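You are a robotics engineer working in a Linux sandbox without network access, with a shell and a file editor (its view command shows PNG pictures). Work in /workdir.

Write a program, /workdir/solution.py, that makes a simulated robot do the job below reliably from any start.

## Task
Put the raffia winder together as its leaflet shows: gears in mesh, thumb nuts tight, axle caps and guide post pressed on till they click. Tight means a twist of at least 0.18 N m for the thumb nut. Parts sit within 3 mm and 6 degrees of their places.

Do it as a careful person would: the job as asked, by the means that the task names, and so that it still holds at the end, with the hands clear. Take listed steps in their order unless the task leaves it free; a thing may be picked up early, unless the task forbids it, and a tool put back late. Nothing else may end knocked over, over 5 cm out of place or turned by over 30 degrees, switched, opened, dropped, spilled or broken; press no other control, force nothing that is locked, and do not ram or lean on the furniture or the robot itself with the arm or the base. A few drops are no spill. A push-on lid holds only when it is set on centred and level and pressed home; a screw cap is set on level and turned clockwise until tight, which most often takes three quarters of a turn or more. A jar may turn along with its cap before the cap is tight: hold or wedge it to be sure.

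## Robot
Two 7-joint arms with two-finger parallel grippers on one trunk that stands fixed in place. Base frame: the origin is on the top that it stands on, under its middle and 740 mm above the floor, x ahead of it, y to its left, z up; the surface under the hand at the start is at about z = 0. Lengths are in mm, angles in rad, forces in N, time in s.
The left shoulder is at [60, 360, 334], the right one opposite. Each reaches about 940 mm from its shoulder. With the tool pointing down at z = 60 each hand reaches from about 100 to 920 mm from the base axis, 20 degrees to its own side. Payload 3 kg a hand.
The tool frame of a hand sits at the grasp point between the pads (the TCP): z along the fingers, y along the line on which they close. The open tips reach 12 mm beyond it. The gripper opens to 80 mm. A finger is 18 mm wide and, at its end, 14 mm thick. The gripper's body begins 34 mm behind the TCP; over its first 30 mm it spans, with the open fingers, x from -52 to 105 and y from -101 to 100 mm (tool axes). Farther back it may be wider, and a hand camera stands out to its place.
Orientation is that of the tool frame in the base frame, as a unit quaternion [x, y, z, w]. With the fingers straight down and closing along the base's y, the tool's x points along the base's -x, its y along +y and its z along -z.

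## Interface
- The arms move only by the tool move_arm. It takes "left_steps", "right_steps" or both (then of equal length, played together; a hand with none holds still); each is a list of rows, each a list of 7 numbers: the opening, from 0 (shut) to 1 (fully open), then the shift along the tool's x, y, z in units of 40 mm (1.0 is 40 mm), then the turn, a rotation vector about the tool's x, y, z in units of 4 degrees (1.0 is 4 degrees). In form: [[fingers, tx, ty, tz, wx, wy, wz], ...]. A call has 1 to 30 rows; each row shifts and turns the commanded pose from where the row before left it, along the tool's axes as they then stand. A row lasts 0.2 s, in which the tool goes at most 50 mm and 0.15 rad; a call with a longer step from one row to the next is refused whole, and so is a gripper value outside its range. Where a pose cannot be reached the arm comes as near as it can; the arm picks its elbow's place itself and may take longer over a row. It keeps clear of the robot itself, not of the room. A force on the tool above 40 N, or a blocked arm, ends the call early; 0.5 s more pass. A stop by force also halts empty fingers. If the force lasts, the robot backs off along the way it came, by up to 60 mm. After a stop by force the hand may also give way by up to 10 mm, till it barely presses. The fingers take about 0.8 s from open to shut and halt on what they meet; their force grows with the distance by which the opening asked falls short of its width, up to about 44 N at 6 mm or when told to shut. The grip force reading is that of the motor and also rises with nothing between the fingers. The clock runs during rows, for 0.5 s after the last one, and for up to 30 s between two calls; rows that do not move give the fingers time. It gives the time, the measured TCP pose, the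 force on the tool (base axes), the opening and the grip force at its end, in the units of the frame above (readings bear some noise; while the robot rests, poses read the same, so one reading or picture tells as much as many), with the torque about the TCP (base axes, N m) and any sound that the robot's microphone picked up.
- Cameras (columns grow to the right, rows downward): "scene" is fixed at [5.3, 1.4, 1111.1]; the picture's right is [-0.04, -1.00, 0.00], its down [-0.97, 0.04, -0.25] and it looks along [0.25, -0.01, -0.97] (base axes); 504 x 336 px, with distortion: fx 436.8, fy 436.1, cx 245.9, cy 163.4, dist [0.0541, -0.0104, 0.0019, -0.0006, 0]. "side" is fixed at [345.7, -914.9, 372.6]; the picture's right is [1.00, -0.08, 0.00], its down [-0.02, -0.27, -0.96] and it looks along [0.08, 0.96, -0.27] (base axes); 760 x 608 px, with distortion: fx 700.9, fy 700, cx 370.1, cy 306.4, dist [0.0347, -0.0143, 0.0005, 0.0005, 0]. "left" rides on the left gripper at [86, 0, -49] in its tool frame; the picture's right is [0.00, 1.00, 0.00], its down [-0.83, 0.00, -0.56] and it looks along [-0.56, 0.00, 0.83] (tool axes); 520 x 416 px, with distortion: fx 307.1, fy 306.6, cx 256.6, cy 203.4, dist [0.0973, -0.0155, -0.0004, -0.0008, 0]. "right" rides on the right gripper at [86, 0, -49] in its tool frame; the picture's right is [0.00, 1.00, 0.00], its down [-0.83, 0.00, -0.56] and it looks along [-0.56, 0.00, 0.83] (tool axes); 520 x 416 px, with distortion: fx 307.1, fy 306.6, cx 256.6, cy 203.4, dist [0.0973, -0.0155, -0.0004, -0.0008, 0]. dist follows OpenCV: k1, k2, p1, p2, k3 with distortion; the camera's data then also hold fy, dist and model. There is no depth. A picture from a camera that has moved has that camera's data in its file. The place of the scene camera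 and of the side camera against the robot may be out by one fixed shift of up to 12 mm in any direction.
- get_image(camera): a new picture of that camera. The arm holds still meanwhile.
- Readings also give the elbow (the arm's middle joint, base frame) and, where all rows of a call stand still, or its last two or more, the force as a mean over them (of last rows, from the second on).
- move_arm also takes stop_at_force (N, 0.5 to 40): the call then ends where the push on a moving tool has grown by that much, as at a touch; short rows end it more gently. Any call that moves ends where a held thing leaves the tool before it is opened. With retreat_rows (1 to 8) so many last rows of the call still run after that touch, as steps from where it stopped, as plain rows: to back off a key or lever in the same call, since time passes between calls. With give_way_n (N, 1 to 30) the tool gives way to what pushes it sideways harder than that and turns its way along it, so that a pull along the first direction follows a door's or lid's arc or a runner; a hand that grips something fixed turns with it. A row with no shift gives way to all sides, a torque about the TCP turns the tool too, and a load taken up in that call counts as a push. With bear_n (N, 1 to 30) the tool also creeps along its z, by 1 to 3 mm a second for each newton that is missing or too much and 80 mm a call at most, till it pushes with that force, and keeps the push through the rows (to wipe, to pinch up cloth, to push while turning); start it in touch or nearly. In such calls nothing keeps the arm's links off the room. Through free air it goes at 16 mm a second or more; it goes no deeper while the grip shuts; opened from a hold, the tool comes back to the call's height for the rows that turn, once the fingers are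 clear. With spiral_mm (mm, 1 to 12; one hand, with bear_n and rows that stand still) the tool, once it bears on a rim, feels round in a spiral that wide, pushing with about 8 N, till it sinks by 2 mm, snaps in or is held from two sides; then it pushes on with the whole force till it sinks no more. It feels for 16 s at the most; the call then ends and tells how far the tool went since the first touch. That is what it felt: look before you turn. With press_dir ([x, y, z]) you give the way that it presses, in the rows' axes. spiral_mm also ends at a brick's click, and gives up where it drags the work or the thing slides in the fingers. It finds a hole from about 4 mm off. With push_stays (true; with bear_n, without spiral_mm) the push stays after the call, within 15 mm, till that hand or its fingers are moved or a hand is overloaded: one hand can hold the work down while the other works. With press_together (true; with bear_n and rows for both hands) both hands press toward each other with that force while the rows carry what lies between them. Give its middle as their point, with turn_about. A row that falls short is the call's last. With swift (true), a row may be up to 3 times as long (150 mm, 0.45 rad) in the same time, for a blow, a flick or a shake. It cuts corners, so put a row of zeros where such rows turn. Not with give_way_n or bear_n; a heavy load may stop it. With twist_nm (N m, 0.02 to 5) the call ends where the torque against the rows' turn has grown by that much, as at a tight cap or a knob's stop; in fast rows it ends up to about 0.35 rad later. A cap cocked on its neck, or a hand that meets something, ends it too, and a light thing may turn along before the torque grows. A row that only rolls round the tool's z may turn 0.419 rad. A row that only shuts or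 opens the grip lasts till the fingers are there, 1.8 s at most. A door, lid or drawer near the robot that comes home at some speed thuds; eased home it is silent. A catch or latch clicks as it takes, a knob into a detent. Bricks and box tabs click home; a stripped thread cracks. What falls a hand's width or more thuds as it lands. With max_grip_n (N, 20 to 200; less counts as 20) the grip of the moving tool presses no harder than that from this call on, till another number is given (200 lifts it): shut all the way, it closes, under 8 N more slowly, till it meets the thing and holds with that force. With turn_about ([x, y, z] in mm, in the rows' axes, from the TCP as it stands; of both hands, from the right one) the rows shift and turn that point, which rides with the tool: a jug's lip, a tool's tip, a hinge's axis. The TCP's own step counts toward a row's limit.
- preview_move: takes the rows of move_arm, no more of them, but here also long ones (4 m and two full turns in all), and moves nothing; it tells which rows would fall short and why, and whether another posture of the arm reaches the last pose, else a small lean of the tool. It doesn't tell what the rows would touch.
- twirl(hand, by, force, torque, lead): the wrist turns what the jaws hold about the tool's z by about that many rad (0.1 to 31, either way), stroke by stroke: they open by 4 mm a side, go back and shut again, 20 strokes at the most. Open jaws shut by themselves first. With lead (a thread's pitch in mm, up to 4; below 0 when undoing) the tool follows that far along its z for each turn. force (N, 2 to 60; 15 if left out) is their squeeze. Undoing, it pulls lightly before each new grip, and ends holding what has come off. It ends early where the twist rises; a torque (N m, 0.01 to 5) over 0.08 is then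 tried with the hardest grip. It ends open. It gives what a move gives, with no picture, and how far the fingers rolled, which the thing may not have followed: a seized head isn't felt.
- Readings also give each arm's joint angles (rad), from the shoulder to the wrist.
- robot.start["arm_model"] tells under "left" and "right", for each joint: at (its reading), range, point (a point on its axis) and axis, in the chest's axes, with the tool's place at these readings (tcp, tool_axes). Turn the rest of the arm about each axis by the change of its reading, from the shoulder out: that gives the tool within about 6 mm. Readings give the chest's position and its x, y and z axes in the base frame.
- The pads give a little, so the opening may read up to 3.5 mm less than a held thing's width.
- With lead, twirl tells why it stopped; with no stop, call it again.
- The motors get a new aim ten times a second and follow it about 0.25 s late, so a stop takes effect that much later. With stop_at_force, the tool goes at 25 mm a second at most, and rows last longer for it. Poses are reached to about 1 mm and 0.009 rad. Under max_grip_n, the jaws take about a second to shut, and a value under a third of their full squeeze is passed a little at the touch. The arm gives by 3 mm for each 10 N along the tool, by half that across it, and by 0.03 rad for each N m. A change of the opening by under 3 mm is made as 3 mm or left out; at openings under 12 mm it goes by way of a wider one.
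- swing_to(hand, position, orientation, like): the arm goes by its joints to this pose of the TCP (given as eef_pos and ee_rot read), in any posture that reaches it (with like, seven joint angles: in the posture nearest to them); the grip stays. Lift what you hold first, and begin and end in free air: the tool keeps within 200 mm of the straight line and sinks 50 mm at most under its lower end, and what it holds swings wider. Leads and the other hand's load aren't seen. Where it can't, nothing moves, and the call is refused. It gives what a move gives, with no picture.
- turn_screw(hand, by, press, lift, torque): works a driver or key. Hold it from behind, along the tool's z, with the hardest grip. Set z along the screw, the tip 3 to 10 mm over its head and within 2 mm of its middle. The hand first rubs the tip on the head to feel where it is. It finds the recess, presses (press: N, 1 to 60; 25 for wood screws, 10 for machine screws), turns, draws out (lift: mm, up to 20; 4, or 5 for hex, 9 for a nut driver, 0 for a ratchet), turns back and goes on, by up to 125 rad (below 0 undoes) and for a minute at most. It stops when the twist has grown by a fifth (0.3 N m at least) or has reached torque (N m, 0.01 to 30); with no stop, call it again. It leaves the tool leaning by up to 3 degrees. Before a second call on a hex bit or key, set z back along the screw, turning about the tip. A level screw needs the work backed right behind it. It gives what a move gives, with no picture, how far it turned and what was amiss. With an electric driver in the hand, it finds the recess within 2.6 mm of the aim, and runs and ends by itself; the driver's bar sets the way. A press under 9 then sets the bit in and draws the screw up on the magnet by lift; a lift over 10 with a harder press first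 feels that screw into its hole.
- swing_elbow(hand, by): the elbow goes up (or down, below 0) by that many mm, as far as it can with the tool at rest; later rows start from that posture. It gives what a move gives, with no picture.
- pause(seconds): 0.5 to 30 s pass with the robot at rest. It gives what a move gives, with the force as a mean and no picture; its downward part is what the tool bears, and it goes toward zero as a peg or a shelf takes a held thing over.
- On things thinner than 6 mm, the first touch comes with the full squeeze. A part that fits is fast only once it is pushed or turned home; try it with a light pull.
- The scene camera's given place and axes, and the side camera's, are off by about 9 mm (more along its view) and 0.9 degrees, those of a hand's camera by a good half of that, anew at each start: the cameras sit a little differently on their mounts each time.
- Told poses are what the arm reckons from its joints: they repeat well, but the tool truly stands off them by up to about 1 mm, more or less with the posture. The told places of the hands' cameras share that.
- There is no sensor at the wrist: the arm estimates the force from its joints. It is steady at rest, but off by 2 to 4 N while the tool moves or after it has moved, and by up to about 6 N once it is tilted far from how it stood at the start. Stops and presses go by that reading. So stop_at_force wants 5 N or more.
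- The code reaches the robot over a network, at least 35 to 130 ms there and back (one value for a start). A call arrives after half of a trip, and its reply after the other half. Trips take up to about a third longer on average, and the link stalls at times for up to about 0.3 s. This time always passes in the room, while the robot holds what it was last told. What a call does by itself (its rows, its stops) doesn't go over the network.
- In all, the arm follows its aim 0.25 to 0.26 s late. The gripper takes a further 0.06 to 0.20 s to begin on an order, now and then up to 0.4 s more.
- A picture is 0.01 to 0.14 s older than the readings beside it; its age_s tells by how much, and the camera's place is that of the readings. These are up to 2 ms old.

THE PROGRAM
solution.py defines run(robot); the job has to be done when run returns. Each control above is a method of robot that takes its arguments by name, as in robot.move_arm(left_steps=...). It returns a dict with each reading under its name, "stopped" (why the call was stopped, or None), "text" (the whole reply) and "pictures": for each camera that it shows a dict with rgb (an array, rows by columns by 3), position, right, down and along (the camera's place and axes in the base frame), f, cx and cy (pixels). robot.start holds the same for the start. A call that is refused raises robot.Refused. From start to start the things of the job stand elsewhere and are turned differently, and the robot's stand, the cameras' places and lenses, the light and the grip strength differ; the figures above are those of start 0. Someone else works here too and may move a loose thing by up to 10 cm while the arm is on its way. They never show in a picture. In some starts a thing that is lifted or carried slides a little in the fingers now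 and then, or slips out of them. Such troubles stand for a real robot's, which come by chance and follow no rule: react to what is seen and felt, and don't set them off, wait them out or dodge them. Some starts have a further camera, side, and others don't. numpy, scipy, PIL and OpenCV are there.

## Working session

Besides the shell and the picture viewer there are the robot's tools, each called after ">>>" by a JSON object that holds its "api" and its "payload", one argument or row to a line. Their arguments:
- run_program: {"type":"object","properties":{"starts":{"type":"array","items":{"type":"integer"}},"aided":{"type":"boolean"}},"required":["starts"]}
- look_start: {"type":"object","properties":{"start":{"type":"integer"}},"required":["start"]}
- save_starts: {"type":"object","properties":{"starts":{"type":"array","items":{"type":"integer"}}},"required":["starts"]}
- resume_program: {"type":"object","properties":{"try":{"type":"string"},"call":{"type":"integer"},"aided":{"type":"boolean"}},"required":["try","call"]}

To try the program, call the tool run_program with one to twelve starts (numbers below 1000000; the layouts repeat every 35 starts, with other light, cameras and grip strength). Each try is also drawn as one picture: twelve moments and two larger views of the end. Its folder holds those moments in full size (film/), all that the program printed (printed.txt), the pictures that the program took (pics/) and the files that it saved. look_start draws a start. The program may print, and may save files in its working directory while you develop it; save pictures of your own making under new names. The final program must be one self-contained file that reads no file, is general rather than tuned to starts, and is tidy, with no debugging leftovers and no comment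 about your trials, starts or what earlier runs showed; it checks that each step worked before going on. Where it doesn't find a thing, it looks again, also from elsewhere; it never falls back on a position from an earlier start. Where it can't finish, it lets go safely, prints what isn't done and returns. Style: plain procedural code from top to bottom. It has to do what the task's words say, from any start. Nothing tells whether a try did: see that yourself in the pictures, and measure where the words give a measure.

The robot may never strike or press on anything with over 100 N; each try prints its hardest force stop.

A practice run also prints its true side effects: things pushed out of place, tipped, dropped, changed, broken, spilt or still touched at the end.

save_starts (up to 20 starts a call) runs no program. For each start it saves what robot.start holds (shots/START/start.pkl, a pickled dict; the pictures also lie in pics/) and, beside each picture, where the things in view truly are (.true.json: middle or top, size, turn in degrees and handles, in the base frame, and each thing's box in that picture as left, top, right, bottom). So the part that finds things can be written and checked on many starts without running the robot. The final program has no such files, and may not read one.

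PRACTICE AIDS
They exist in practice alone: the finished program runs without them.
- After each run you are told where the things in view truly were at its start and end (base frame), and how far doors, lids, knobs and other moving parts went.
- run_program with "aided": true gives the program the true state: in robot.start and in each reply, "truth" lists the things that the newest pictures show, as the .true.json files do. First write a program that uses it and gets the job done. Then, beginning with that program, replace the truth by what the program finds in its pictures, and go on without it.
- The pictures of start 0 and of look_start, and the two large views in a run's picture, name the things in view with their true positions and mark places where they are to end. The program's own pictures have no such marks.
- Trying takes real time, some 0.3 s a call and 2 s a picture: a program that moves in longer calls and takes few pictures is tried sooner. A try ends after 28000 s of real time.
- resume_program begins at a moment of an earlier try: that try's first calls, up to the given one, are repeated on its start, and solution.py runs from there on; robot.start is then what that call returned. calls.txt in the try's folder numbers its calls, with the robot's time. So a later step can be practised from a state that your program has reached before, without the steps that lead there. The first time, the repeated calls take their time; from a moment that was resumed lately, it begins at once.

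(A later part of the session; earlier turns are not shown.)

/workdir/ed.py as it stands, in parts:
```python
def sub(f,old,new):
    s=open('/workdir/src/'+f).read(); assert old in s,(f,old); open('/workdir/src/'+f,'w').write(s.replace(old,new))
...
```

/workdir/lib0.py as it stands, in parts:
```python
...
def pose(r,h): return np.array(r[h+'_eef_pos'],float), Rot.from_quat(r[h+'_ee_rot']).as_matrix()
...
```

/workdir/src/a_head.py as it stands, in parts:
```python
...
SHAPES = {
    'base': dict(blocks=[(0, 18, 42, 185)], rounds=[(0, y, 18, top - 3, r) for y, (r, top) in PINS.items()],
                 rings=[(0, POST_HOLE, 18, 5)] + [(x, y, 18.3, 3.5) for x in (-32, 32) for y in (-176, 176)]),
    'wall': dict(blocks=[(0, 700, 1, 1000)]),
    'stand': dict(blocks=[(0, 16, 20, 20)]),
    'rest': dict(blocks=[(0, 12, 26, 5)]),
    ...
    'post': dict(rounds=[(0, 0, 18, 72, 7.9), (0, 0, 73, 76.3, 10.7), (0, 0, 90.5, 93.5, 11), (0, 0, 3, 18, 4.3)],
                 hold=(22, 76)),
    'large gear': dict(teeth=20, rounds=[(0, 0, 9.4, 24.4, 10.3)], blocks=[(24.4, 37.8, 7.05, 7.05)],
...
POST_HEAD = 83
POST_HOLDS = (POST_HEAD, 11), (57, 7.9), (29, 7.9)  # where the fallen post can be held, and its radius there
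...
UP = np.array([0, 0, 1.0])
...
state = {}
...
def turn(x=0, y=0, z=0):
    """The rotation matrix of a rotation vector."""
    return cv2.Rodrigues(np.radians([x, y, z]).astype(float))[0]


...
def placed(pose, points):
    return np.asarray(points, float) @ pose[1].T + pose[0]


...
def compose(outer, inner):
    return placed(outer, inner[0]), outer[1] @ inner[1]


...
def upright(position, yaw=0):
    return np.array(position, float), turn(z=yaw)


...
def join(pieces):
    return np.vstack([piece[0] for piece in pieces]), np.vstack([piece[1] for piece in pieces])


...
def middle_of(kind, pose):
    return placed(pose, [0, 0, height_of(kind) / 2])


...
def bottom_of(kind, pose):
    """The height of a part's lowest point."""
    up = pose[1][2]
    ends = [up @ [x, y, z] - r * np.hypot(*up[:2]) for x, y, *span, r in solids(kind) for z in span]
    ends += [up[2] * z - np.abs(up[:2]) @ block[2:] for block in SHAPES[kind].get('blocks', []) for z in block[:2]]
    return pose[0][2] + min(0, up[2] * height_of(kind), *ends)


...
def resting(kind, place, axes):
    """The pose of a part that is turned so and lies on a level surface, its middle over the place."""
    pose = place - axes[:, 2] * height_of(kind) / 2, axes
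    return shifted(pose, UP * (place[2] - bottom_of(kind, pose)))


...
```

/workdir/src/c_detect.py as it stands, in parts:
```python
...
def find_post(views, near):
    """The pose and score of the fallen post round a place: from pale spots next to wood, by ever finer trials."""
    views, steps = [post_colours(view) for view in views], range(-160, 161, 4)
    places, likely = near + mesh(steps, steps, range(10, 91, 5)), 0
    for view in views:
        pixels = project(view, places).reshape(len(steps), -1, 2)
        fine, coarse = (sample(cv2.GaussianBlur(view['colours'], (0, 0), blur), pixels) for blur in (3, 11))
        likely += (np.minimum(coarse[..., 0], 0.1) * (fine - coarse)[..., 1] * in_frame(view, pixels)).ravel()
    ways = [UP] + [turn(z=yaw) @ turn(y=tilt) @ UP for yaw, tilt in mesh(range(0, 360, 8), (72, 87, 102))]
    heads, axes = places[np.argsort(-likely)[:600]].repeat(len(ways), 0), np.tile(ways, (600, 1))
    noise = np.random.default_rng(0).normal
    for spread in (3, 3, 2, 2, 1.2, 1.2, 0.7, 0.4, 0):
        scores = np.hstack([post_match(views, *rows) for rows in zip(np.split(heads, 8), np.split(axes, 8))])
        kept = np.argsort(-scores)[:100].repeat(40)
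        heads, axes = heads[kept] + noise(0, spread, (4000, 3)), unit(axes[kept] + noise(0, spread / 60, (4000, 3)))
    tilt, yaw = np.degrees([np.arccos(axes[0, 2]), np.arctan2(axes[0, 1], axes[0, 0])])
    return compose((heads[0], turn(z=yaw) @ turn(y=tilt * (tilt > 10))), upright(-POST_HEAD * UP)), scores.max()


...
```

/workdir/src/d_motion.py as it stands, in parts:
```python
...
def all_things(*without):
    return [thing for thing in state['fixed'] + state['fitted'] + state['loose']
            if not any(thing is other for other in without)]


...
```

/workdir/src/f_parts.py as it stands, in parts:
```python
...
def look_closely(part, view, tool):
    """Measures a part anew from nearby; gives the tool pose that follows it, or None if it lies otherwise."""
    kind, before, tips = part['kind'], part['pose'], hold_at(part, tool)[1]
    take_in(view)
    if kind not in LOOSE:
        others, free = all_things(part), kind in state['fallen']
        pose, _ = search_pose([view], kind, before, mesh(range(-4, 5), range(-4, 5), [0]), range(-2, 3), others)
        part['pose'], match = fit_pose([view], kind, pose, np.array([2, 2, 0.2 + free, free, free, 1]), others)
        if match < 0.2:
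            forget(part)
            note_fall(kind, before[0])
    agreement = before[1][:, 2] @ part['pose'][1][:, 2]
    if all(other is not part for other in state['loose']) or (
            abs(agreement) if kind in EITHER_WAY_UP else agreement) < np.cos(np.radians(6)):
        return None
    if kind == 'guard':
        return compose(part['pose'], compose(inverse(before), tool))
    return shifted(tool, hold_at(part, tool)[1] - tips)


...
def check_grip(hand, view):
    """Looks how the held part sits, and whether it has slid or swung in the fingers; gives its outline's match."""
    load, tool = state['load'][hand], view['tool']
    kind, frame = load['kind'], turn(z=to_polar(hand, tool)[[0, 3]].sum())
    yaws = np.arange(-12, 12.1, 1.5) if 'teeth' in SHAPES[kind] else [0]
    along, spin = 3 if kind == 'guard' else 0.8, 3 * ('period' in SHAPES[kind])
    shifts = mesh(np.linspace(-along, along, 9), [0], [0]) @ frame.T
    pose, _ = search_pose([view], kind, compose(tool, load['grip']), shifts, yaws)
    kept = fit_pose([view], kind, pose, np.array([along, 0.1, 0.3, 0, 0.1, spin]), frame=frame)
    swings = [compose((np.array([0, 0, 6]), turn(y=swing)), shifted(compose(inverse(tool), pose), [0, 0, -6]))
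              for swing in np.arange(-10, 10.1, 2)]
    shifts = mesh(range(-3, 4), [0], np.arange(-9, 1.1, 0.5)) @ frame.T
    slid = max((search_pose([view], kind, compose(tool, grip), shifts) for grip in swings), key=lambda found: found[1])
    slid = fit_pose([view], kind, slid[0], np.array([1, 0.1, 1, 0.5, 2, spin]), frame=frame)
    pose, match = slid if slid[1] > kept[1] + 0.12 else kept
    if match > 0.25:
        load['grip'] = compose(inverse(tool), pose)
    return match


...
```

```bash
cd /workdir; cp -r src /tmp/src_035; cat ed.py; cat > /tmp/e1.py <<'EOF'
from ed import *
sub('c_detect', """    return compose((heads[0], turn(z=yaw) @ turn(y=tilt * (tilt > 10))), upright(-POST_HEAD * UP)), scores.max()
""", """    pose = compose((heads[0], turn(z=yaw) @ turn(y=tilt * (tilt > 10))), upright(-POST_HEAD * UP))
    flat = resting('post', middle_of('post', pose) * [1, 1, 0], turn(z=yaw) @ turn(y=SHAPES['post']['lies'][0]))
    on_table = abs(pose[0][2] - flat[0][2]) < 6 and abs(heads[0, 2] - POST_HOLDS[0][1]) < 6
    return flat if on_table else pose, scores.max()
""")
sub('a_head', """                 hold=(22, 76)),""", """                 hold=(22, 76), lies=(87.2,)),""")
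sub('f_parts', """        others, free = all_things(part), kind in state['fallen']
""", """        others, free = all_things(part), kind in state['fallen'] and abs(bottom_of(kind, before)) > 0.3
""")
sub('f_parts', """    pose, match = slid if slid[1] > kept[1] + 0.12 else kept
""", """    pose, match = slid if load['standing'] and slid[1] > kept[1] + 0.12 else kept
""")
EOF
export OMP_NUM_THREADS=1 OPENBLAS_NUM_THREADS=1 PYTHONPATH=.:$PYTHONPATH; python /tmp/e1.py; cat extra_post.py; python - <<'EOF'
import os
src=''.join(open('src/'+f).read() for f in sorted(os.listdir('src')) if f.endswith('.py'))
exec(src)
np.set_printoptions(suppress=True,precision=2)
p=resting('post',np.zeros(3),turn(y=87.2)); print(p[0], placed(p,[0,0,83]), bottom_of('post',p))
EOF
```

```text
def sub(f,old,new):
    s=open('/workdir/src/'+f).read(); assert old in s,(f,old); open('/workdir/src/'+f,'w').write(s.replace(old,new))
def between(f,a,b,new):
    s=open('/workdir/src/'+f).read(); i=s.index(a); j=s.index(b,i) if b else len(s); open('/workdir/src/'+f,'w').write(s[:i]+new+s[j:])

# DEV: lets the guard and the post go in mid-carry
STEPS = STEPS[-2:]
DROPS = {'guard': 1, 'post': 1}
_travel = travel
def travel(hand, goal, opening=None):
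    load = state['load'][hand]
    if load and DROPS.get(load['kind']) and load['standing']:
        DROPS[load['kind']] -= 1
        rng = np.random.default_rng(int(abs(state['kit']['left'][0][0]) * 1000) + len(state['fitted']))
        cloud = cloud_of(all_things())
        poses = next(routes(hand, tool_pose(hand), goal, grip_width(hand), cloud, load), None)
        if poses:
            k = int(rng.uniform(0, 0.85) * len(poses))
            if k: move(hand, poses[:k])
            here = tool_pose(hand); polar = to_polar(hand, here); tilt = 0
            for tilt in rng.uniform(8, 20, 4) * rng.choice([-1, 1], 4):
                pose = from_polar(hand, [*polar[:4], polar[4] + tilt * (load['kind'] == 'post'), tilt * (load['kind'] == 'guard')])
                if strain(hand, pose) < 5 and gaps(hand, pose, 60, cloud, 10, load).min() > 6:
                    move(hand, [pose]); break
            say('DROP', load['kind'], tool_pose(hand)[0], 'kit', local(state['kit'][hand], tool_pose(hand)[0]), round(tilt))
            set_opening(hand, min(load['width'] + 14, 80)); set_opening(hand, 0)
    return _travel(hand, goal, opening)
_survey = survey
def survey():
    _survey()
    K = state['kit']['right']
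    for kind, y, z in (('guard', -53, 46), ('nut', 52, 52), ('nut', -158, 52), ('wheel', -95, 54), ('reel', -2, 54), ('core', -2, 59), ('flange', -2, 107), ('cap', -2, 126)):
        state['fixed'].append(dict(kind=kind, pose=compose(K, upright([0, y, z], -90 * (kind == 'wheel')))))
    state['loose'] = [p for p in state['loose'] if p['kind'] != 'guard']
[-46.69   0.     7.12] [36.21  0.   11.18] 0.0Traceback (most recent call last):
  File "/tmp/e1.py", line 2, in <module>
    sub('c_detect', """    return compose((heads[0], turn(z=yaw) @ turn(y=tilt * (tilt > 10))), upright(-POST_HEAD * UP)), scores.max()
    ~~~^^^^^^^^^^^^^^^^^^^^^^^^^^^^^^^^^^^^^^^^^^^^^^^^^^^^^^^^^^^^^^^^^^^^^^^^^^^^^^^^^^^^^^^^^^^^^^^^^^^^^^^^^^^^^^^^^^^^^^^^^^^^^^^^
    """, """    pose = compose((heads[0], turn(z=yaw) @ turn(y=tilt * (tilt > 10))), upright(-POST_HEAD * UP))
    ^^^^^^^^^^^^^^^^^^^^^^^^^^^^^^^^^^^^^^^^^^^^^^^^^^^^^^^^^^^^^^^^^^^^^^^^^^^^^^^^^^^^^^^^^^^^^^^^^^^^^^^^^^
    ...<2 lines>...
        return flat if on_table else pose, scores.max()
        ^^^^^^^^^^^^^^^^^^^^^^^^^^^^^^^^^^^^^^^^^^^^^^^
    """)
    ^^^^
  File "/workdir/ed.py", line 2, in sub
    s=open('/workdir/src/'+f).read(); assert old in s,(f,old); open('/workdir/src/'+f,'w').write(s.replace(old,new))
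      ~~~~^^^^^^^^^^^^^^^^^^^
FileNotFoundError: [Errno 2] No such file or directory: '/workdir/src/c_detect'
```

```bash
cd /workdir; export OMP_NUM_THREADS=1 OPENBLAS_NUM_THREADS=1 PYTHONPATH=.:$PYTHONPATH; sed -i "s/sub('c_detect'/sub('c_detect.py'/; s/sub('a_head'/sub('a_head.py'/; s/sub('f_parts'/sub('f_parts.py'/" /tmp/e1.py; python /tmp/e1.py && python mk.py && python -c "import solution"
```

```text
(no output)
```

>>> {"api": "run_program", "payload": {
  "starts": [45,42,55,68,36,37,38,40,41,43,44,47],
  "aided": true
}}

```text
start 45: the program ran to its end; ended at 1146 s after 515 calls; force stops 0; side effects: none; picture: runs/036_start45/film.png
truly, at the start (base frame, mm): brass bush middle [207.0, -79.0, 5.0], turned 73.0 degrees; brass bush middle [187.0, 26.0, 5.0], turned 106.0 degrees; brass bush middle [251.0, -175.0, 5.0], turned 124.0 degrees; large gear middle [100.0, -232.0, 20.0], turned -66.0 degrees; small gear middle [249.0, 224.0, 20.0], turned -82.0 degrees; middle gear middle [415.0, -522.0, 9.0], turned -172.0 degrees; pillar middle [454.0, 148.0, 14.0], turned -67.0 degrees; pillar middle [87.0, -58.0, 14.0], turned 21.0 degrees; gear guard middle [450.0, -85.0, 15.0], turned -90.0 degrees; hand wheel middle [432.0, -310.0, 20.0], turned 100.0 degrees; reel middle [141.0, 231.0, 27.0], turned -120.0 degrees; card core middle [138.0, 79.0, 24.0], turned 103.0 degrees; top flange middle [332.0, 154.0, 9.0], turned 134.0 degrees; small raffia spool middle [400.0, 257.0, 25.0], turned -94.0 degrees; thumb nut middle [357.0, -389.0, 7.0], turned -11.0 degrees; thumb nut middle [303.0, -406.0, 7.0], turned -170.0 degrees
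truly, at the end (base frame, mm): brass bush middle [335.0, -87.0, 23.0], turned 73.0 degrees; brass bush middle [335.0, -126.0, 23.0], turned 39.0 degrees; brass bush middle [335.0, -180.0, 23.0], turned 76.0 degrees; large gear middle [335.0, -180.0, 48.0], turned -89.0 degrees; small gear middle [335.0, -87.0, 48.0], turned -93.0 degrees; middle gear middle [335.0, -126.0, 37.0], turned 158.0 degrees; pillar middle [335.0, -32.0, 32.0], turned -97.0 degrees; pillar middle [335.0, -243.0, 32.0], turned -20.0 degrees; gear guard middle [336.0, -138.0, 49.0], turned -90.0 degrees; hand wheel middle [335.0, -180.0, 74.0], turned -89.0 degrees; reel middle [335.0, -87.0, 80.0], turned -96.0 degrees; card core middle [335.0, -86.0, 83.0], turned 163.0 degrees; top flange middle [335.0, -87.0, 115.0], turned 145.0 degrees; small raffia spool middle [334.0, 63.0, 43.0], turned 161.0 degrees; thumb nut middle [335.0, -243.0, 59.0], turned 43.0 degrees; thumb nut middle [335.0, -33.0, 59.0], turned -73.0 degrees
The winder is put together.

start 42: the program ran to its end; ended at 1156 s after 539 calls; force stops 0; side effects: none; picture: runs/036_start42/film.png
truly, at the start (base frame, mm): brass bush middle [346.0, 1.0, 5.0], turned 156.0 degrees; brass bush middle [229.0, 172.0, 5.0], turned 10.0 degrees; brass bush middle [174.0, 70.0, 5.0], turned -129.0 degrees; large gear middle [10.0, -177.0, 20.0], turned 65.0 degrees; small gear middle [242.0, -160.0, 20.0], turned 85.0 degrees; middle gear middle [85.0, 143.0, 9.0], turned -31.0 degrees; pillar middle [467.0, 254.0, 14.0], turned -80.0 degrees; pillar middle [384.0, 30.0, 14.0], turned -170.0 degrees; gear guard middle [400.0, -25.0, 15.0], turned -135.0 degrees; hand wheel middle [100.0, -68.0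, 20.0], turned -55.0 degrees; reel middle [656.0, 239.0, 27.0], turned -140.0 degrees; card core middle [417.0, 439.0, 24.0], turned -30.0 degrees; top flange middle [308.0, 286.0, 9.0], turned 118.0 degrees; small raffia spool middle [534.0, 443.0, 25.0], turned -50.0 degrees; thumb nut middle [-62.0, -55.0, 7.0], turned 138.0 degrees; thumb nut middle [146.0, -222.0, 7.0], turned 100.0 degrees
truly, at the end (base frame, mm): brass bush middle [251.0, -11.0, 23.0], turned 121.0 degrees; brass bush middle [289.0, 28.0, 23.0], turned -36.0 degrees; brass bush middle [317.0, 55.0, 23.0], turned -157.0 degrees; large gear middle [251.0, -10.0, 48.0], turned 44.0 degrees; small gear middle [317.0, 55.0, 48.0], turned 35.0 degrees; middle gear middle [289.0, 28.0, 37.0], turned 26.0 degrees; pillar middle [355.0, 93.0, 32.0], turned -79.0 degrees; pillar middle [207.0, -55.0, 32.0], turned 129.0 degrees; gear guard middle [282.0, 19.0, 49.0], turned -135.0 degrees; hand wheel middle [251.0, -10.0, 74.0], turned -136.0 degrees; reel middle [317.0, 55.0, 80.0], turned -147.0 degrees; card core middle [317.0, 56.0, 83.0], turned -105.0 degrees; top flange middle [317.0, 55.0, 115.0], turned 73.0 degrees; small raffia spool middle [424.0, 161.0, 43.0], turned -49.0 degrees; thumb nut middle [206.0, -55.0, 59.0], turned -16.0 degrees; thumb nut middle [355.0, 93.0, 59.0], turned 82.0 degrees
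The winder is put together.

start 55: the program ran to its end; ended at 936 s after 449 calls; force stops 0; side effects: none; picture: runs/036_start55/film.png
truly, at the start (base frame, mm): brass bush middle [308.0, -88.0, 5.0], turned -85.0 degrees; brass bush middle [360.0, -310.0, 5.0], turned 5.0 degrees; brass bush middle [238.0, -107.0, 5.0], turned 166.0 degrees; large gear middle [158.0, -55.0, 20.0], turned 81.0 degrees; small gear middle [247.0, -339.0, 20.0], turned 3.0 degrees; middle gear middle [460.0, -283.0, 9.0], turned -28.0 degrees; pillar middle [290.0, 165.0, 14.0], turned 92.0 degrees; pillar middle [186.0, 62.0, 14.0], turned 35.0 degrees; gear guard middle [500.0, -35.0, 15.0], turned -90.0 degrees; hand wheel middle [376.0, -479.0, 20.0], turned -58.0 degrees; reel middle [156.0, 264.0, 27.0], turned -113.0 degrees; card core middle [295.0, 72.0, 24.0], turned 124.0 degrees; top flange middle [185.0, 133.0, 9.0], turned 60.0 degrees; small raffia spool middle [363.0, 244.0, 25.0], turned -173.0 degrees; thumb nut middle [448.0, 36.0, 7.0], turned -172.0 degrees; thumb nut middle [388.0, -364.0, 7.0], turned 6.0 degrees
truly, at the end (base frame, mm): brass bush middle [385.0, -76.0, 23.0], turned 36.0 degrees; brass bush middle [385.0, -130.0, 23.0], turned 24.0 degrees; brass bush middle [385.0, -37.0, 23.0], turned -179.0 degrees; large gear middle [385.0, -130.0, 48.0], turned 6.0 degrees; small gear middle [385.0, -37.0, 48.0], turned 95.0 degrees; middle gear middle [385.0, -76.0, 37.0], turned -73.0 degrees; pillar middle [385.0, -192.0, 32.0], turned 93.0 degrees; pillar middle [385.0, 18.0, 32.0], turned 36.0 degrees; gear guard middle [385.0, -87.0, 49.0], turned -90.0 degrees; hand wheel middle [385.0, -129.0, 74.0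], turned -84.0 degrees; reel middle [385.0, -37.0, 80.0], turned -86.0 degrees; card core middle [385.0, -37.0, 83.0], turned 65.0 degrees; top flange middle [385.0, -37.0, 115.0], turned 30.0 degrees; small raffia spool middle [386.0, 113.0, 43.0], turned 81.0 degrees; thumb nut middle [385.0, 17.0, 59.0], turned 89.0 degrees; thumb nut middle [385.0, -193.0, 59.0], turned 77.0 degrees
The winder is put together.

start 68: the program ran to its end; ended at 1034 s after 495 calls; force stops 2, the hardest at 40 N; side effects: none; picture: runs/036_start68/film.png
truly, at the start (base frame, mm): brass bush middle [395.0, 289.0, 5.0], turned 87.0 degrees; brass bush middle [322.0, 274.0, 5.0], turned 91.0 degrees; brass bush middle [195.0, 30.0, 5.0], turned -37.0 degrees; large gear middle [463.0, -359.0, 20.0], turned 159.0 degrees; small gear middle [168.0, -161.0, 20.0], turned -14.0 degrees; middle gear middle [206.0, -268.0, 9.0], turned 10.0 degrees; pillar middle [307.0, 93.0, 14.0], turned -39.0 degrees; pillar middle [239.0, 99.0, 14.0], turned 40.0 degrees; gear guard middle [500.0, 65.0, 15.0], turned -90.0 degrees; hand wheel middle [250.0, -52.0, 20.0], turned -61.0 degrees; reel middle [239.0, 272.0, 27.0], turned 98.0 degrees; card core middle [216.0, 326.0, 24.0], turned 27.0 degrees; top flange middle [252.0, 166.0, 9.0], turned -57.0 degrees; small raffia spool middle [390.0, 388.0, 25.0], turned -130.0 degrees; thumb nut middle [220.0, -379.0, 7.0], turned -71.0 degrees; thumb nut middle [376.0, -215.0, 7.0], turned -147.0 degrees
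truly, at the end (base frame, mm): brass bush middle [385.0, -30.0, 23.0], turned 112.0 degrees; brass bush middle [385.0, 24.0, 23.0], turned 51.0 degrees; brass bush middle [385.0, 63.0, 23.0], turned -54.0 degrees; large gear middle [385.0, -30.0, 48.0], turned -99.0 degrees; small gear middle [385.0, 63.0, 48.0], turned -79.0 degrees; middle gear middle [385.0, 24.0, 37.0], turned 13.0 degrees; pillar middle [385.0, -92.0, 32.0], turned 52.0 degrees; pillar middle [385.0, 118.0, 32.0], turned 73.0 degrees; gear guard middle [385.0, 13.0, 49.0], turned -90.0 degrees; hand wheel middle [385.0, -30.0, 74.0], turned -99.0 degrees; reel middle [385.0, 64.0, 80.0], turned 99.0 degrees; card core middle [385.0, 64.0, 83.0], turned -32.0 degrees; top flange middle [385.0, 63.0, 115.0], turned -57.0 degrees; small raffia spool middle [385.0, 213.0, 43.0], turned -160.0 degrees; thumb nut middle [385.0, 117.0, 59.0], turned 6.0 degrees; thumb nut middle [385.0, -93.0, 59.0], turned -137.0 degrees
Looking for it again: the reel slipped from the fingers.
The winder is put together.

start 36: the program ran to its end; ended at 1330 s after 580 calls; force stops 1, the hardest at 40 N; side effects: none; picture: runs/036_start36/film.png
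truly, at the start (base frame, mm): brass bush middle [261.0, -119.0, 5.0], turned -112.0 degrees; brass bush middle [261.0, 213.0, 5.0], turned -61.0 degrees; brass bush middle [450.0, -330.0, 5.0], turned 127.0 degrees; large gear middle [475.0, -460.0, 20.0], turned -127.0 degrees; small gear middle [134.0, -229.0, 20.0], turned 159.0 degrees; middle gear middle [220.0, -238.0, 9.0], turned 74.0 degrees; pillar middle [527.0, 101.0, 14.0], turned 176.0 degrees; pillar middle [465.0, 129.0, 14.0], turned -36.0 degrees; gear guard middle [450.0, -135.0, 15.0], turned -90.0 degrees; hand wheel middle [268.0, -392.0, 20.0], turned 138.0 degrees; reel middle [489.0, 217.0, 27.0], turned -169.0 degrees; card core middle [156.0, -142.0, 24.0], turned 25.0 degrees; top flange middle [224.0, 74.0, 9.0], turned 28.0 degrees; small raffia spool middle [328.0, 287.0, 25.0], turned 4.0 degrees; thumb nut middle [204.0, -79.0, 7.0], turned -71.0 degrees; thumb nut middle [460.0, -566.0, 7.0], turned -39.0 degrees
truly, at the end (base frame, mm): brass bush middle [335.0, -176.0, 23.0], turned -7.0 degrees; brass bush middle [335.0, -230.0, 23.0], turned -67.0 degrees; brass bush middle [335.0, -137.0, 23.0], turned 142.0 degrees; large gear middle [335.0, -230.0, 48.0], turned -88.0 degrees; small gear middle [335.0, -137.0, 48.0], turned 90.0 degrees; middle gear middle [335.0, -176.0, 37.0], turned -46.0 degrees; pillar middle [335.0, -293.0, 32.0], turned 146.0 degrees; pillar middle [335.0, -83.0, 32.0], turned -97.0 degrees; gear guard middle [335.0, -187.0, 49.0], turned -90.0 degrees; hand wheel middle [335.0, -230.0, 74.0], turned -88.0 degrees; reel middle [335.0, -137.0, 80.0], turned -180.0 degrees; card core middle [336.0, -137.0, 83.0], turned 70.0 degrees; top flange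 middle [335.0, -137.0, 115.0], turned 9.0 degrees; small raffia spool middle [335.0, 12.0, 43.0], turned -40.0 degrees; thumb nut middle [335.0, -83.0, 59.0], turned 41.0 degrees; thumb nut middle [335.0, -293.0, 59.0], turned -15.0 degrees
Looking for it again: the bush slipped from the fingers.
Looking for it again: the middle gear slipped from the fingers.
Looking for it again: the nut slipped from the fingers.
The winder is put together.

start 37: the program ran to its end; ended at 1042 s after 494 calls; force stops 0; side effects: none; picture: runs/036_start37/film.png
truly, at the start (base frame, mm): brass bush middle [160.0, 258.0, 5.0], turned 166.0 degrees; brass bush middle [460.0, 21.0, 5.0], turned -16.0 degrees; brass bush middle [202.0, 6.0, 5.0], turned -143.0 degrees; large gear middle [636.0, -344.0, 20.0], turned 164.0 degrees; small gear middle [327.0, -280.0, 20.0], turned -123.0 degrees; middle gear middle [249.0, -60.0, 9.0], turned -161.0 degrees; pillar middle [444.0, -25.0, 14.0], turned 160.0 degrees; pillar middle [253.0, 209.0, 14.0], turned 24.0 degrees; gear guard middle [500.0, -35.0, 15.0], turned -90.0 degrees; hand wheel middle [434.0, -276.0, 20.0], turned -153.0 degrees; reel middle [408.0, 218.0, 27.0], turned -60.0 degrees; card core middle [97.0, -26.0, 24.0], turned 65.0 degrees; top flange middle [263.0, 99.0, 9.0], turned 51.0 degrees; small raffia spool middle [454.0, 311.0, 25.0], turned 174.0 degrees; thumb nut middle [295.0, -151.0, 7.0], turned 153.0 degrees; thumb nut middle [299.0, -451.0, 7.0], turned 14.0 degrees
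truly, at the end (base frame, mm): brass bush middle [385.0, -130.0, 23.0], turned 144.0 degrees; brass bush middle [385.0, -76.0, 23.0], turned 65.0 degrees; brass bush middle [385.0, -37.0, 23.0], turned -159.0 degrees; large gear middle [385.0, -130.0, 48.0], turned -176.0 degrees; small gear middle [385.0, -37.0, 48.0], turned -89.0 degrees; middle gear middle [385.0, -76.0, 37.0], turned -160.0 degrees; pillar middle [385.0, -193.0, 32.0], turned -125.0 degrees; pillar middle [385.0, 17.0, 32.0], turned 54.0 degrees; gear guard middle [385.0, -88.0, 49.0], turned -90.0 degrees; hand wheel middle [385.0, -130.0, 74.0], turned -85.0 degrees; reel middle [385.0, -37.0, 80.0], turned -1.0 degrees; card core middle [384.0, -37.0, 83.0], turned 90.0 degrees; top flange middle [385.0, -37.0, 115.0], turned 21.0 degrees; small raffia spool middle [385.0, 113.0, 43.0], turned 144.0 degrees; thumb nut middle [385.0, -193.0, 59.0], turned -171.0 degrees; thumb nut middle [385.0, 17.0, 59.0], turned 112.0 degrees
The winder is put together.

start 38: the program ran to its end; ended at 1047 s after 490 calls; force stops 1, the hardest at 40 N; side effects: none; picture: runs/036_start38/film.png
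truly, at the start (base frame, mm): brass bush middle [214.0, -291.0, 5.0], turned 56.0 degrees; brass bush middle [227.0, -22.0, 5.0], turned -132.0 degrees; brass bush middle [233.0, -201.0, 5.0], turned 157.0 degrees; large gear middle [354.0, -610.0, 20.0], turned 156.0 degrees; small gear middle [273.0, -248.0, 20.0], turned -4.0 degrees; middle gear middle [282.0, -399.0, 9.0], turned -148.0 degrees; pillar middle [174.0, -239.0, 14.0], turned 157.0 degrees; pillar middle [445.0, -220.0, 14.0], turned -72.0 degrees; gear guard middle [500.0, -235.0, 15.0], turned -90.0 degrees; hand wheel middle [606.0, -570.0, 20.0], turned -180.0 degrees; reel middle [344.0, 64.0, 27.0], turned -70.0 degrees; card core middle [156.0, -150.0, 24.0], turned 156.0 degrees; top flange middle [450.0, 90.0, 9.0], turned 62.0 degrees; small raffia spool middle [148.0, -53.0, 25.0], turned 139.0 degrees; thumb nut middle [446.0, -320.0, 7.0], turned 73.0 degrees; thumb nut middle [420.0, -489.0, 7.0], turned 133.0 degrees
truly, at the end (base frame, mm): brass bush middle [385.0, -330.0, 23.0], turned 10.0 degrees; brass bush middle [385.0, -237.0, 23.0], turned -180.0 degrees; brass bush middle [385.0, -276.0, 23.0], turned 35.0 degrees; large gear middle [385.0, -330.0, 48.0], turned -180.0 degrees; small gear middle [385.0, -237.0, 48.0], turned 87.0 degrees; middle gear middle [385.0, -276.0, 37.0], turned -178.0 degrees; pillar middle [385.0, -392.0, 32.0], turned 67.0 degrees; pillar middle [386.0, -183.0, 32.0], turned -6.0 degrees; gear guard middle [385.0, -288.0, 49.0], turned -90.0 degrees; hand wheel middle [385.0, -330.0, 74.0], turned -90.0 degrees; reel middle [385.0, -237.0, 80.0], turned -91.0 degrees; card core middle [386.0, -237.0, 83.0], turned 113.0 degrees; top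 flange middle [385.0, -237.0, 115.0], turned 18.0 degrees; small raffia spool middle [385.0, -86.0, 43.0], turned 80.0 degrees; thumb nut middle [385.0, -183.0, 59.0], turned -159.0 degrees; thumb nut middle [385.0, -393.0, 59.0], turned 174.0 degrees
The winder is put together.

start 40: the program ran to its end; ended at 890 s after 434 calls; force stops 0; side effects: none; picture: runs/036_start40/film.png
truly, at the start (base frame, mm): brass bush middle [251.0, 100.0, 5.0], turned 133.0 degrees; brass bush middle [236.0, -19.0, 5.0], turned -168.0 degrees; brass bush middle [252.0, 33.0, 5.0], turned 66.0 degrees; large gear middle [336.0, -316.0, 20.0], turned 20.0 degrees; small gear middle [288.0, -99.0, 20.0], turned -148.0 degrees; middle gear middle [526.0, -461.0, 9.0], turned 135.0 degrees; pillar middle [211.0, 69.0, 14.0], turned 87.0 degrees; pillar middle [306.0, 64.0, 14.0], turned 85.0 degrees; gear guard middle [500.0, -35.0, 15.0], turned -90.0 degrees; hand wheel middle [536.0, -329.0, 20.0], turned -3.0 degrees; reel middle [148.0, -37.0, 27.0], turned 48.0 degrees; card core middle [288.0, 282.0, 24.0], turned 68.0 degrees; top flange middle [304.0, 357.0, 9.0], turned -18.0 degrees; small raffia spool middle [531.0, 280.0, 25.0], turned 46.0 degrees; thumb nut middle [442.0, -39.0, 7.0], turned 146.0 degrees; thumb nut middle [150.0, -165.0, 7.0], turned -128.0 degrees
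truly, at the end (base frame, mm): brass bush middle [385.0, -130.0, 23.0], turned 73.0 degrees; brass bush middle [385.0, -37.0, 23.0], turned -95.0 degrees; brass bush middle [385.0, -76.0, 23.0], turned 97.0 degrees; large gear middle [385.0, -130.0, 48.0], turned 82.0 degrees; small gear middle [385.0, -37.0, 48.0], turned 65.0 degrees; middle gear middle [385.0, -76.0, 37.0], turned 81.0 degrees; pillar middle [385.0, 18.0, 32.0], turned 86.0 degrees; pillar middle [385.0, -192.0, 32.0], turned 174.0 degrees; gear guard middle [386.0, -87.0, 49.0], turned -90.0 degrees; hand wheel middle [385.0, -131.0, 74.0], turned -98.0 degrees; reel middle [385.0, -37.0, 80.0], turned 63.0 degrees; card core middle [385.0, -37.0, 83.0], turned 23.0 degrees; top flange middle [386.0, -37.0, 115.0], turned -64.0 degrees; small raffia spool middle [386.0, 113.0, 43.0], turned -59.0 degrees; thumb nut middle [385.0, -193.0, 59.0], turned 107.0 degrees; thumb nut middle [385.0, 17.0, 59.0], turned -105.0 degrees
The winder is put together.

start 41: the program ran to its end; ended at 1037 s after 486 calls; force stops 1, the hardest at 40 N; side effects: none; picture: runs/036_start41/film.png
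truly, at the start (base frame, mm): brass bush middle [322.0, 106.0, 5.0], turned 74.0 degrees; brass bush middle [469.0, 349.0, 5.0], turned 112.0 degrees; brass bush middle [461.0, 19.0, 5.0], turned 39.0 degrees; large gear middle [253.0, -157.0, 20.0], turned -164.0 degrees; small gear middle [137.0, 153.0, 20.0], turned -62.0 degrees; middle gear middle [281.0, 222.0, 9.0], turned -113.0 degrees; pillar middle [234.0, 434.0, 14.0], turned -90.0 degrees; pillar middle [306.0, -81.0, 14.0], turned 43.0 degrees; gear guard middle [500.0, 65.0, 15.0], turned -90.0 degrees; hand wheel middle [420.0, -156.0, 20.0], turned 62.0 degrees; reel middle [320.0, 362.0, 27.0], turned -35.0 degrees; card core middle [350.0, 515.0, 24.0], turned -143.0 degrees; top flange middle [164.0, 40.0, 9.0], turned -137.0 degrees; small raffia spool middle [546.0, 409.0, 25.0], turned 95.0 degrees; thumb nut middle [304.0, -242.0, 7.0], turned 119.0 degrees; thumb nut middle [296.0, -5.0, 7.0], turned -140.0 degrees
truly, at the end (base frame, mm): brass bush middle [385.0, -30.0, 23.0], turned -64.0 degrees; brass bush middle [385.0, 63.0, 23.0], turned 8.0 degrees; brass bush middle [385.0, 24.0, 23.0], turned -21.0 degrees; large gear middle [385.0, -30.0, 48.0], turned 176.0 degrees; small gear middle [385.0, 63.0, 48.0], turned -101.0 degrees; middle gear middle [385.0, 24.0, 37.0], turned -129.0 degrees; pillar middle [385.0, -93.0, 32.0], turned 170.0 degrees; pillar middle [385.0, 117.0, 32.0], turned 74.0 degrees; gear guard middle [386.0, 11.0, 49.0], turned -90.0 degrees; hand wheel middle [385.0, -29.0, 74.0], turned -94.0 degrees; reel middle [385.0, 63.0, 80.0], turned -10.0 degrees; card core middle [385.0, 64.0, 83.0], turned 127.0 degrees; top flange middle [385.0, 63.0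, 115.0], turned -65.0 degrees; small raffia spool middle [385.0, 212.0, 43.0], turned 66.0 degrees; thumb nut middle [385.0, -93.0, 59.0], turned 139.0 degrees; thumb nut middle [385.0, 117.0, 59.0], turned -73.0 degrees
The winder is put together.

start 43: the program ran to its end; ended at 1077 s after 518 calls; force stops 0; side effects: none; picture: runs/036_start43/film.png
truly, at the start (base frame, mm): brass bush middle [219.0, -205.0, 5.0], turned 117.0 degrees; brass bush middle [355.0, 234.0, 5.0], turned 3.0 degrees; brass bush middle [491.0, 108.0, 5.0], turned -158.0 degrees; large gear middle [233.0, -7.0, 20.0], turned -169.0 degrees; small gear middle [277.0, 112.0, 20.0], turned 98.0 degrees; middle gear middle [213.0, -275.0, 9.0], turned -133.0 degrees; pillar middle [296.0, -82.0, 14.0], turned -73.0 degrees; pillar middle [123.0, 177.0, 14.0], turned -143.0 degrees; gear guard middle [500.0, -35.0, 15.0], turned -90.0 degrees; hand wheel middle [429.0, -311.0, 20.0], turned -171.0 degrees; reel middle [241.0, 355.0, 27.0], turned -113.0 degrees; card core middle [325.0, 419.0, 24.0], turned -137.0 degrees; top flange middle [607.0, 330.0, 9.0], turned -93.0 degrees; small raffia spool middle [459.0, 226.0, 25.0], turned -14.0 degrees; thumb nut middle [229.0, -99.0, 7.0], turned -158.0 degrees; thumb nut middle [347.0, -415.0, 7.0], turned 68.0 degrees
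truly, at the end (base frame, mm): brass bush middle [385.0, -76.0, 23.0], turned 36.0 degrees; brass bush middle [385.0, -37.0, 23.0], turned -15.0 degrees; brass bush middle [385.0, -130.0, 23.0], turned -172.0 degrees; large gear middle [385.0, -130.0, 48.0], turned -177.0 degrees; small gear middle [385.0, -37.0, 48.0], turned 95.0 degrees; middle gear middle [385.0, -76.0, 37.0], turned -117.0 degrees; pillar middle [385.0, 17.0, 32.0], turned -102.0 degrees; pillar middle [385.0, -193.0, 32.0], turned -142.0 degrees; gear guard middle [385.0, -89.0, 49.0], turned -90.0 degrees; hand wheel middle [385.0, -130.0, 74.0], turned -87.0 degrees; reel middle [385.0, -37.0, 80.0], turned -84.0 degrees; card core middle [385.0, -37.0, 83.0], turned 148.0 degrees; top flange middle [385.0, -37.0, 115.0], turned -153.0 degrees; small raffia spool middle [385.0, 112.0, 43.0], turned -13.0 degrees; thumb nut middle [385.0, -193.0, 59.0], turned -176.0 degrees; thumb nut middle [385.0, 17.0, 59.0], turned -169.0 degrees
The winder is put together.

start 44: the program ran to its end; ended at 900 s after 450 calls; force stops 1, the hardest at 40 N; side effects: none; picture: runs/036_start44/film.png
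truly, at the start (base frame, mm): brass bush middle [252.0, 170.0, 5.0], turned -52.0 degrees; brass bush middle [317.0, -26.0, 5.0], turned 106.0 degrees; brass bush middle [303.0, -111.0, 5.0], turned -122.0 degrees; large gear middle [398.0, -470.0, 20.0], turned 113.0 degrees; small gear middle [165.0, -229.0, 20.0], turned 65.0 degrees; middle gear middle [281.0, 67.0, 9.0], turned 94.0 degrees; pillar middle [172.0, 56.0, 14.0], turned -76.0 degrees; pillar middle [206.0, 180.0, 14.0], turned 152.0 degrees; gear guard middle [500.0, -35.0, 15.0], turned -90.0 degrees; hand wheel middle [485.0, -263.0, 20.0], turned -167.0 degrees; reel middle [527.0, 378.0, 27.0], turned 94.0 degrees; card core middle [131.0, 168.0, 24.0], turned -27.0 degrees; top flange middle [400.0, 351.0, 9.0], turned -12.0 degrees; small raffia spool middle [533.0, 228.0, 25.0], turned -62.0 degrees; thumb nut middle [267.0, -53.0, 7.0], turned 30.0 degrees; thumb nut middle [528.0, -402.0, 7.0], turned 167.0 degrees
truly, at the end (base frame, mm): brass bush middle [385.0, -76.0, 23.0], turned -82.0 degrees; brass bush middle [385.0, -130.0, 23.0], turned -148.0 degrees; brass bush middle [385.0, -37.0, 23.0], turned -157.0 degrees; large gear middle [385.0, -130.0, 48.0], turned -176.0 degrees; small gear middle [385.0, -37.0, 48.0], turned 96.0 degrees; middle gear middle [385.0, -76.0, 37.0], turned 63.0 degrees; pillar middle [385.0, 17.0, 32.0], turned -76.0 degrees; pillar middle [385.0, -194.0, 32.0], turned 77.0 degrees; gear guard middle [385.0, -87.0, 49.0], turned -90.0 degrees; hand wheel middle [385.0, -130.0, 74.0], turned -86.0 degrees; reel middle [385.0, -37.0, 80.0], turned 97.0 degrees; card core middle [385.0, -37.0, 83.0], turned -28.0 degrees; top flange middle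 [385.0, -37.0, 115.0], turned -73.0 degrees; small raffia spool middle [385.0, 113.0, 43.0], turned -107.0 degrees; thumb nut middle [385.0, 17.0, 59.0], turned 133.0 degrees; thumb nut middle [385.0, -193.0, 59.0], turned -118.0 degrees
The winder is put together.

start 47: the program ran to its end; ended at 1100 s after 516 calls; force stops 0; side effects: none; picture: runs/036_start47/film.png
truly, at the start (base frame, mm): brass bush middle [254.0, -150.0, 5.0], turned 4.0 degrees; brass bush middle [389.0, 271.0, 5.0], turned 133.0 degrees; brass bush middle [288.0, 189.0, 5.0], turned -17.0 degrees; large gear middle [92.0, -146.0, 20.0], turned -159.0 degrees; small gear middle [274.0, 25.0, 20.0], turned 12.0 degrees; middle gear middle [192.0, -173.0, 9.0], turned -96.0 degrees; pillar middle [670.0, 259.0, 14.0], turned -32.0 degrees; pillar middle [227.0, 170.0, 14.0], turned 2.0 degrees; gear guard middle [500.0, 15.0, 15.0], turned -90.0 degrees; hand wheel middle [356.0, -238.0, 20.0], turned -79.0 degrees; reel middle [206.0, 112.0, 27.0], turned 91.0 degrees; card core middle [176.0, 257.0, 24.0], turned -145.0 degrees; top flange middle [318.0, 359.0, 9.0], turned -78.0 degrees; small raffia spool middle [472.0, 340.0, 25.0], turned 1.0 degrees; thumb nut middle [310.0, -319.0, 7.0], turned 71.0 degrees; thumb nut middle [307.0, -428.0, 7.0], turned 136.0 degrees
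truly, at the end (base frame, mm): brass bush middle [385.0, 13.0, 23.0], turned 119.0 degrees; brass bush middle [385.0, -80.0, 23.0], turned 142.0 degrees; brass bush middle [385.0, -26.0, 23.0], turned -63.0 degrees; large gear middle [385.0, -80.0, 48.0], turned 95.0 degrees; small gear middle [385.0, 13.0, 48.0], turned -82.0 degrees; middle gear middle [385.0, -26.0, 37.0], turned -74.0 degrees; pillar middle [385.0, -143.0, 32.0], turned 167.0 degrees; pillar middle [386.0, 67.0, 32.0], turned 39.0 degrees; gear guard middle [386.0, -38.0, 49.0], turned -90.0 degrees; hand wheel middle [385.0, -80.0, 74.0], turned -85.0 degrees; reel middle [385.0, 13.0, 80.0], turned 100.0 degrees; card core middle [385.0, 13.0, 83.0], turned -145.0 degrees; top flange middle [385.0, 13.0, 115.0], turned -123.0 degrees; small raffia spool middle [385.0, 164.0, 43.0], turned -30.0 degrees; thumb nut middle [385.0, -143.0, 59.0], turned 102.0 degrees; thumb nut middle [385.0, 67.0, 59.0], turned -95.0 degrees
The winder is put together.
```

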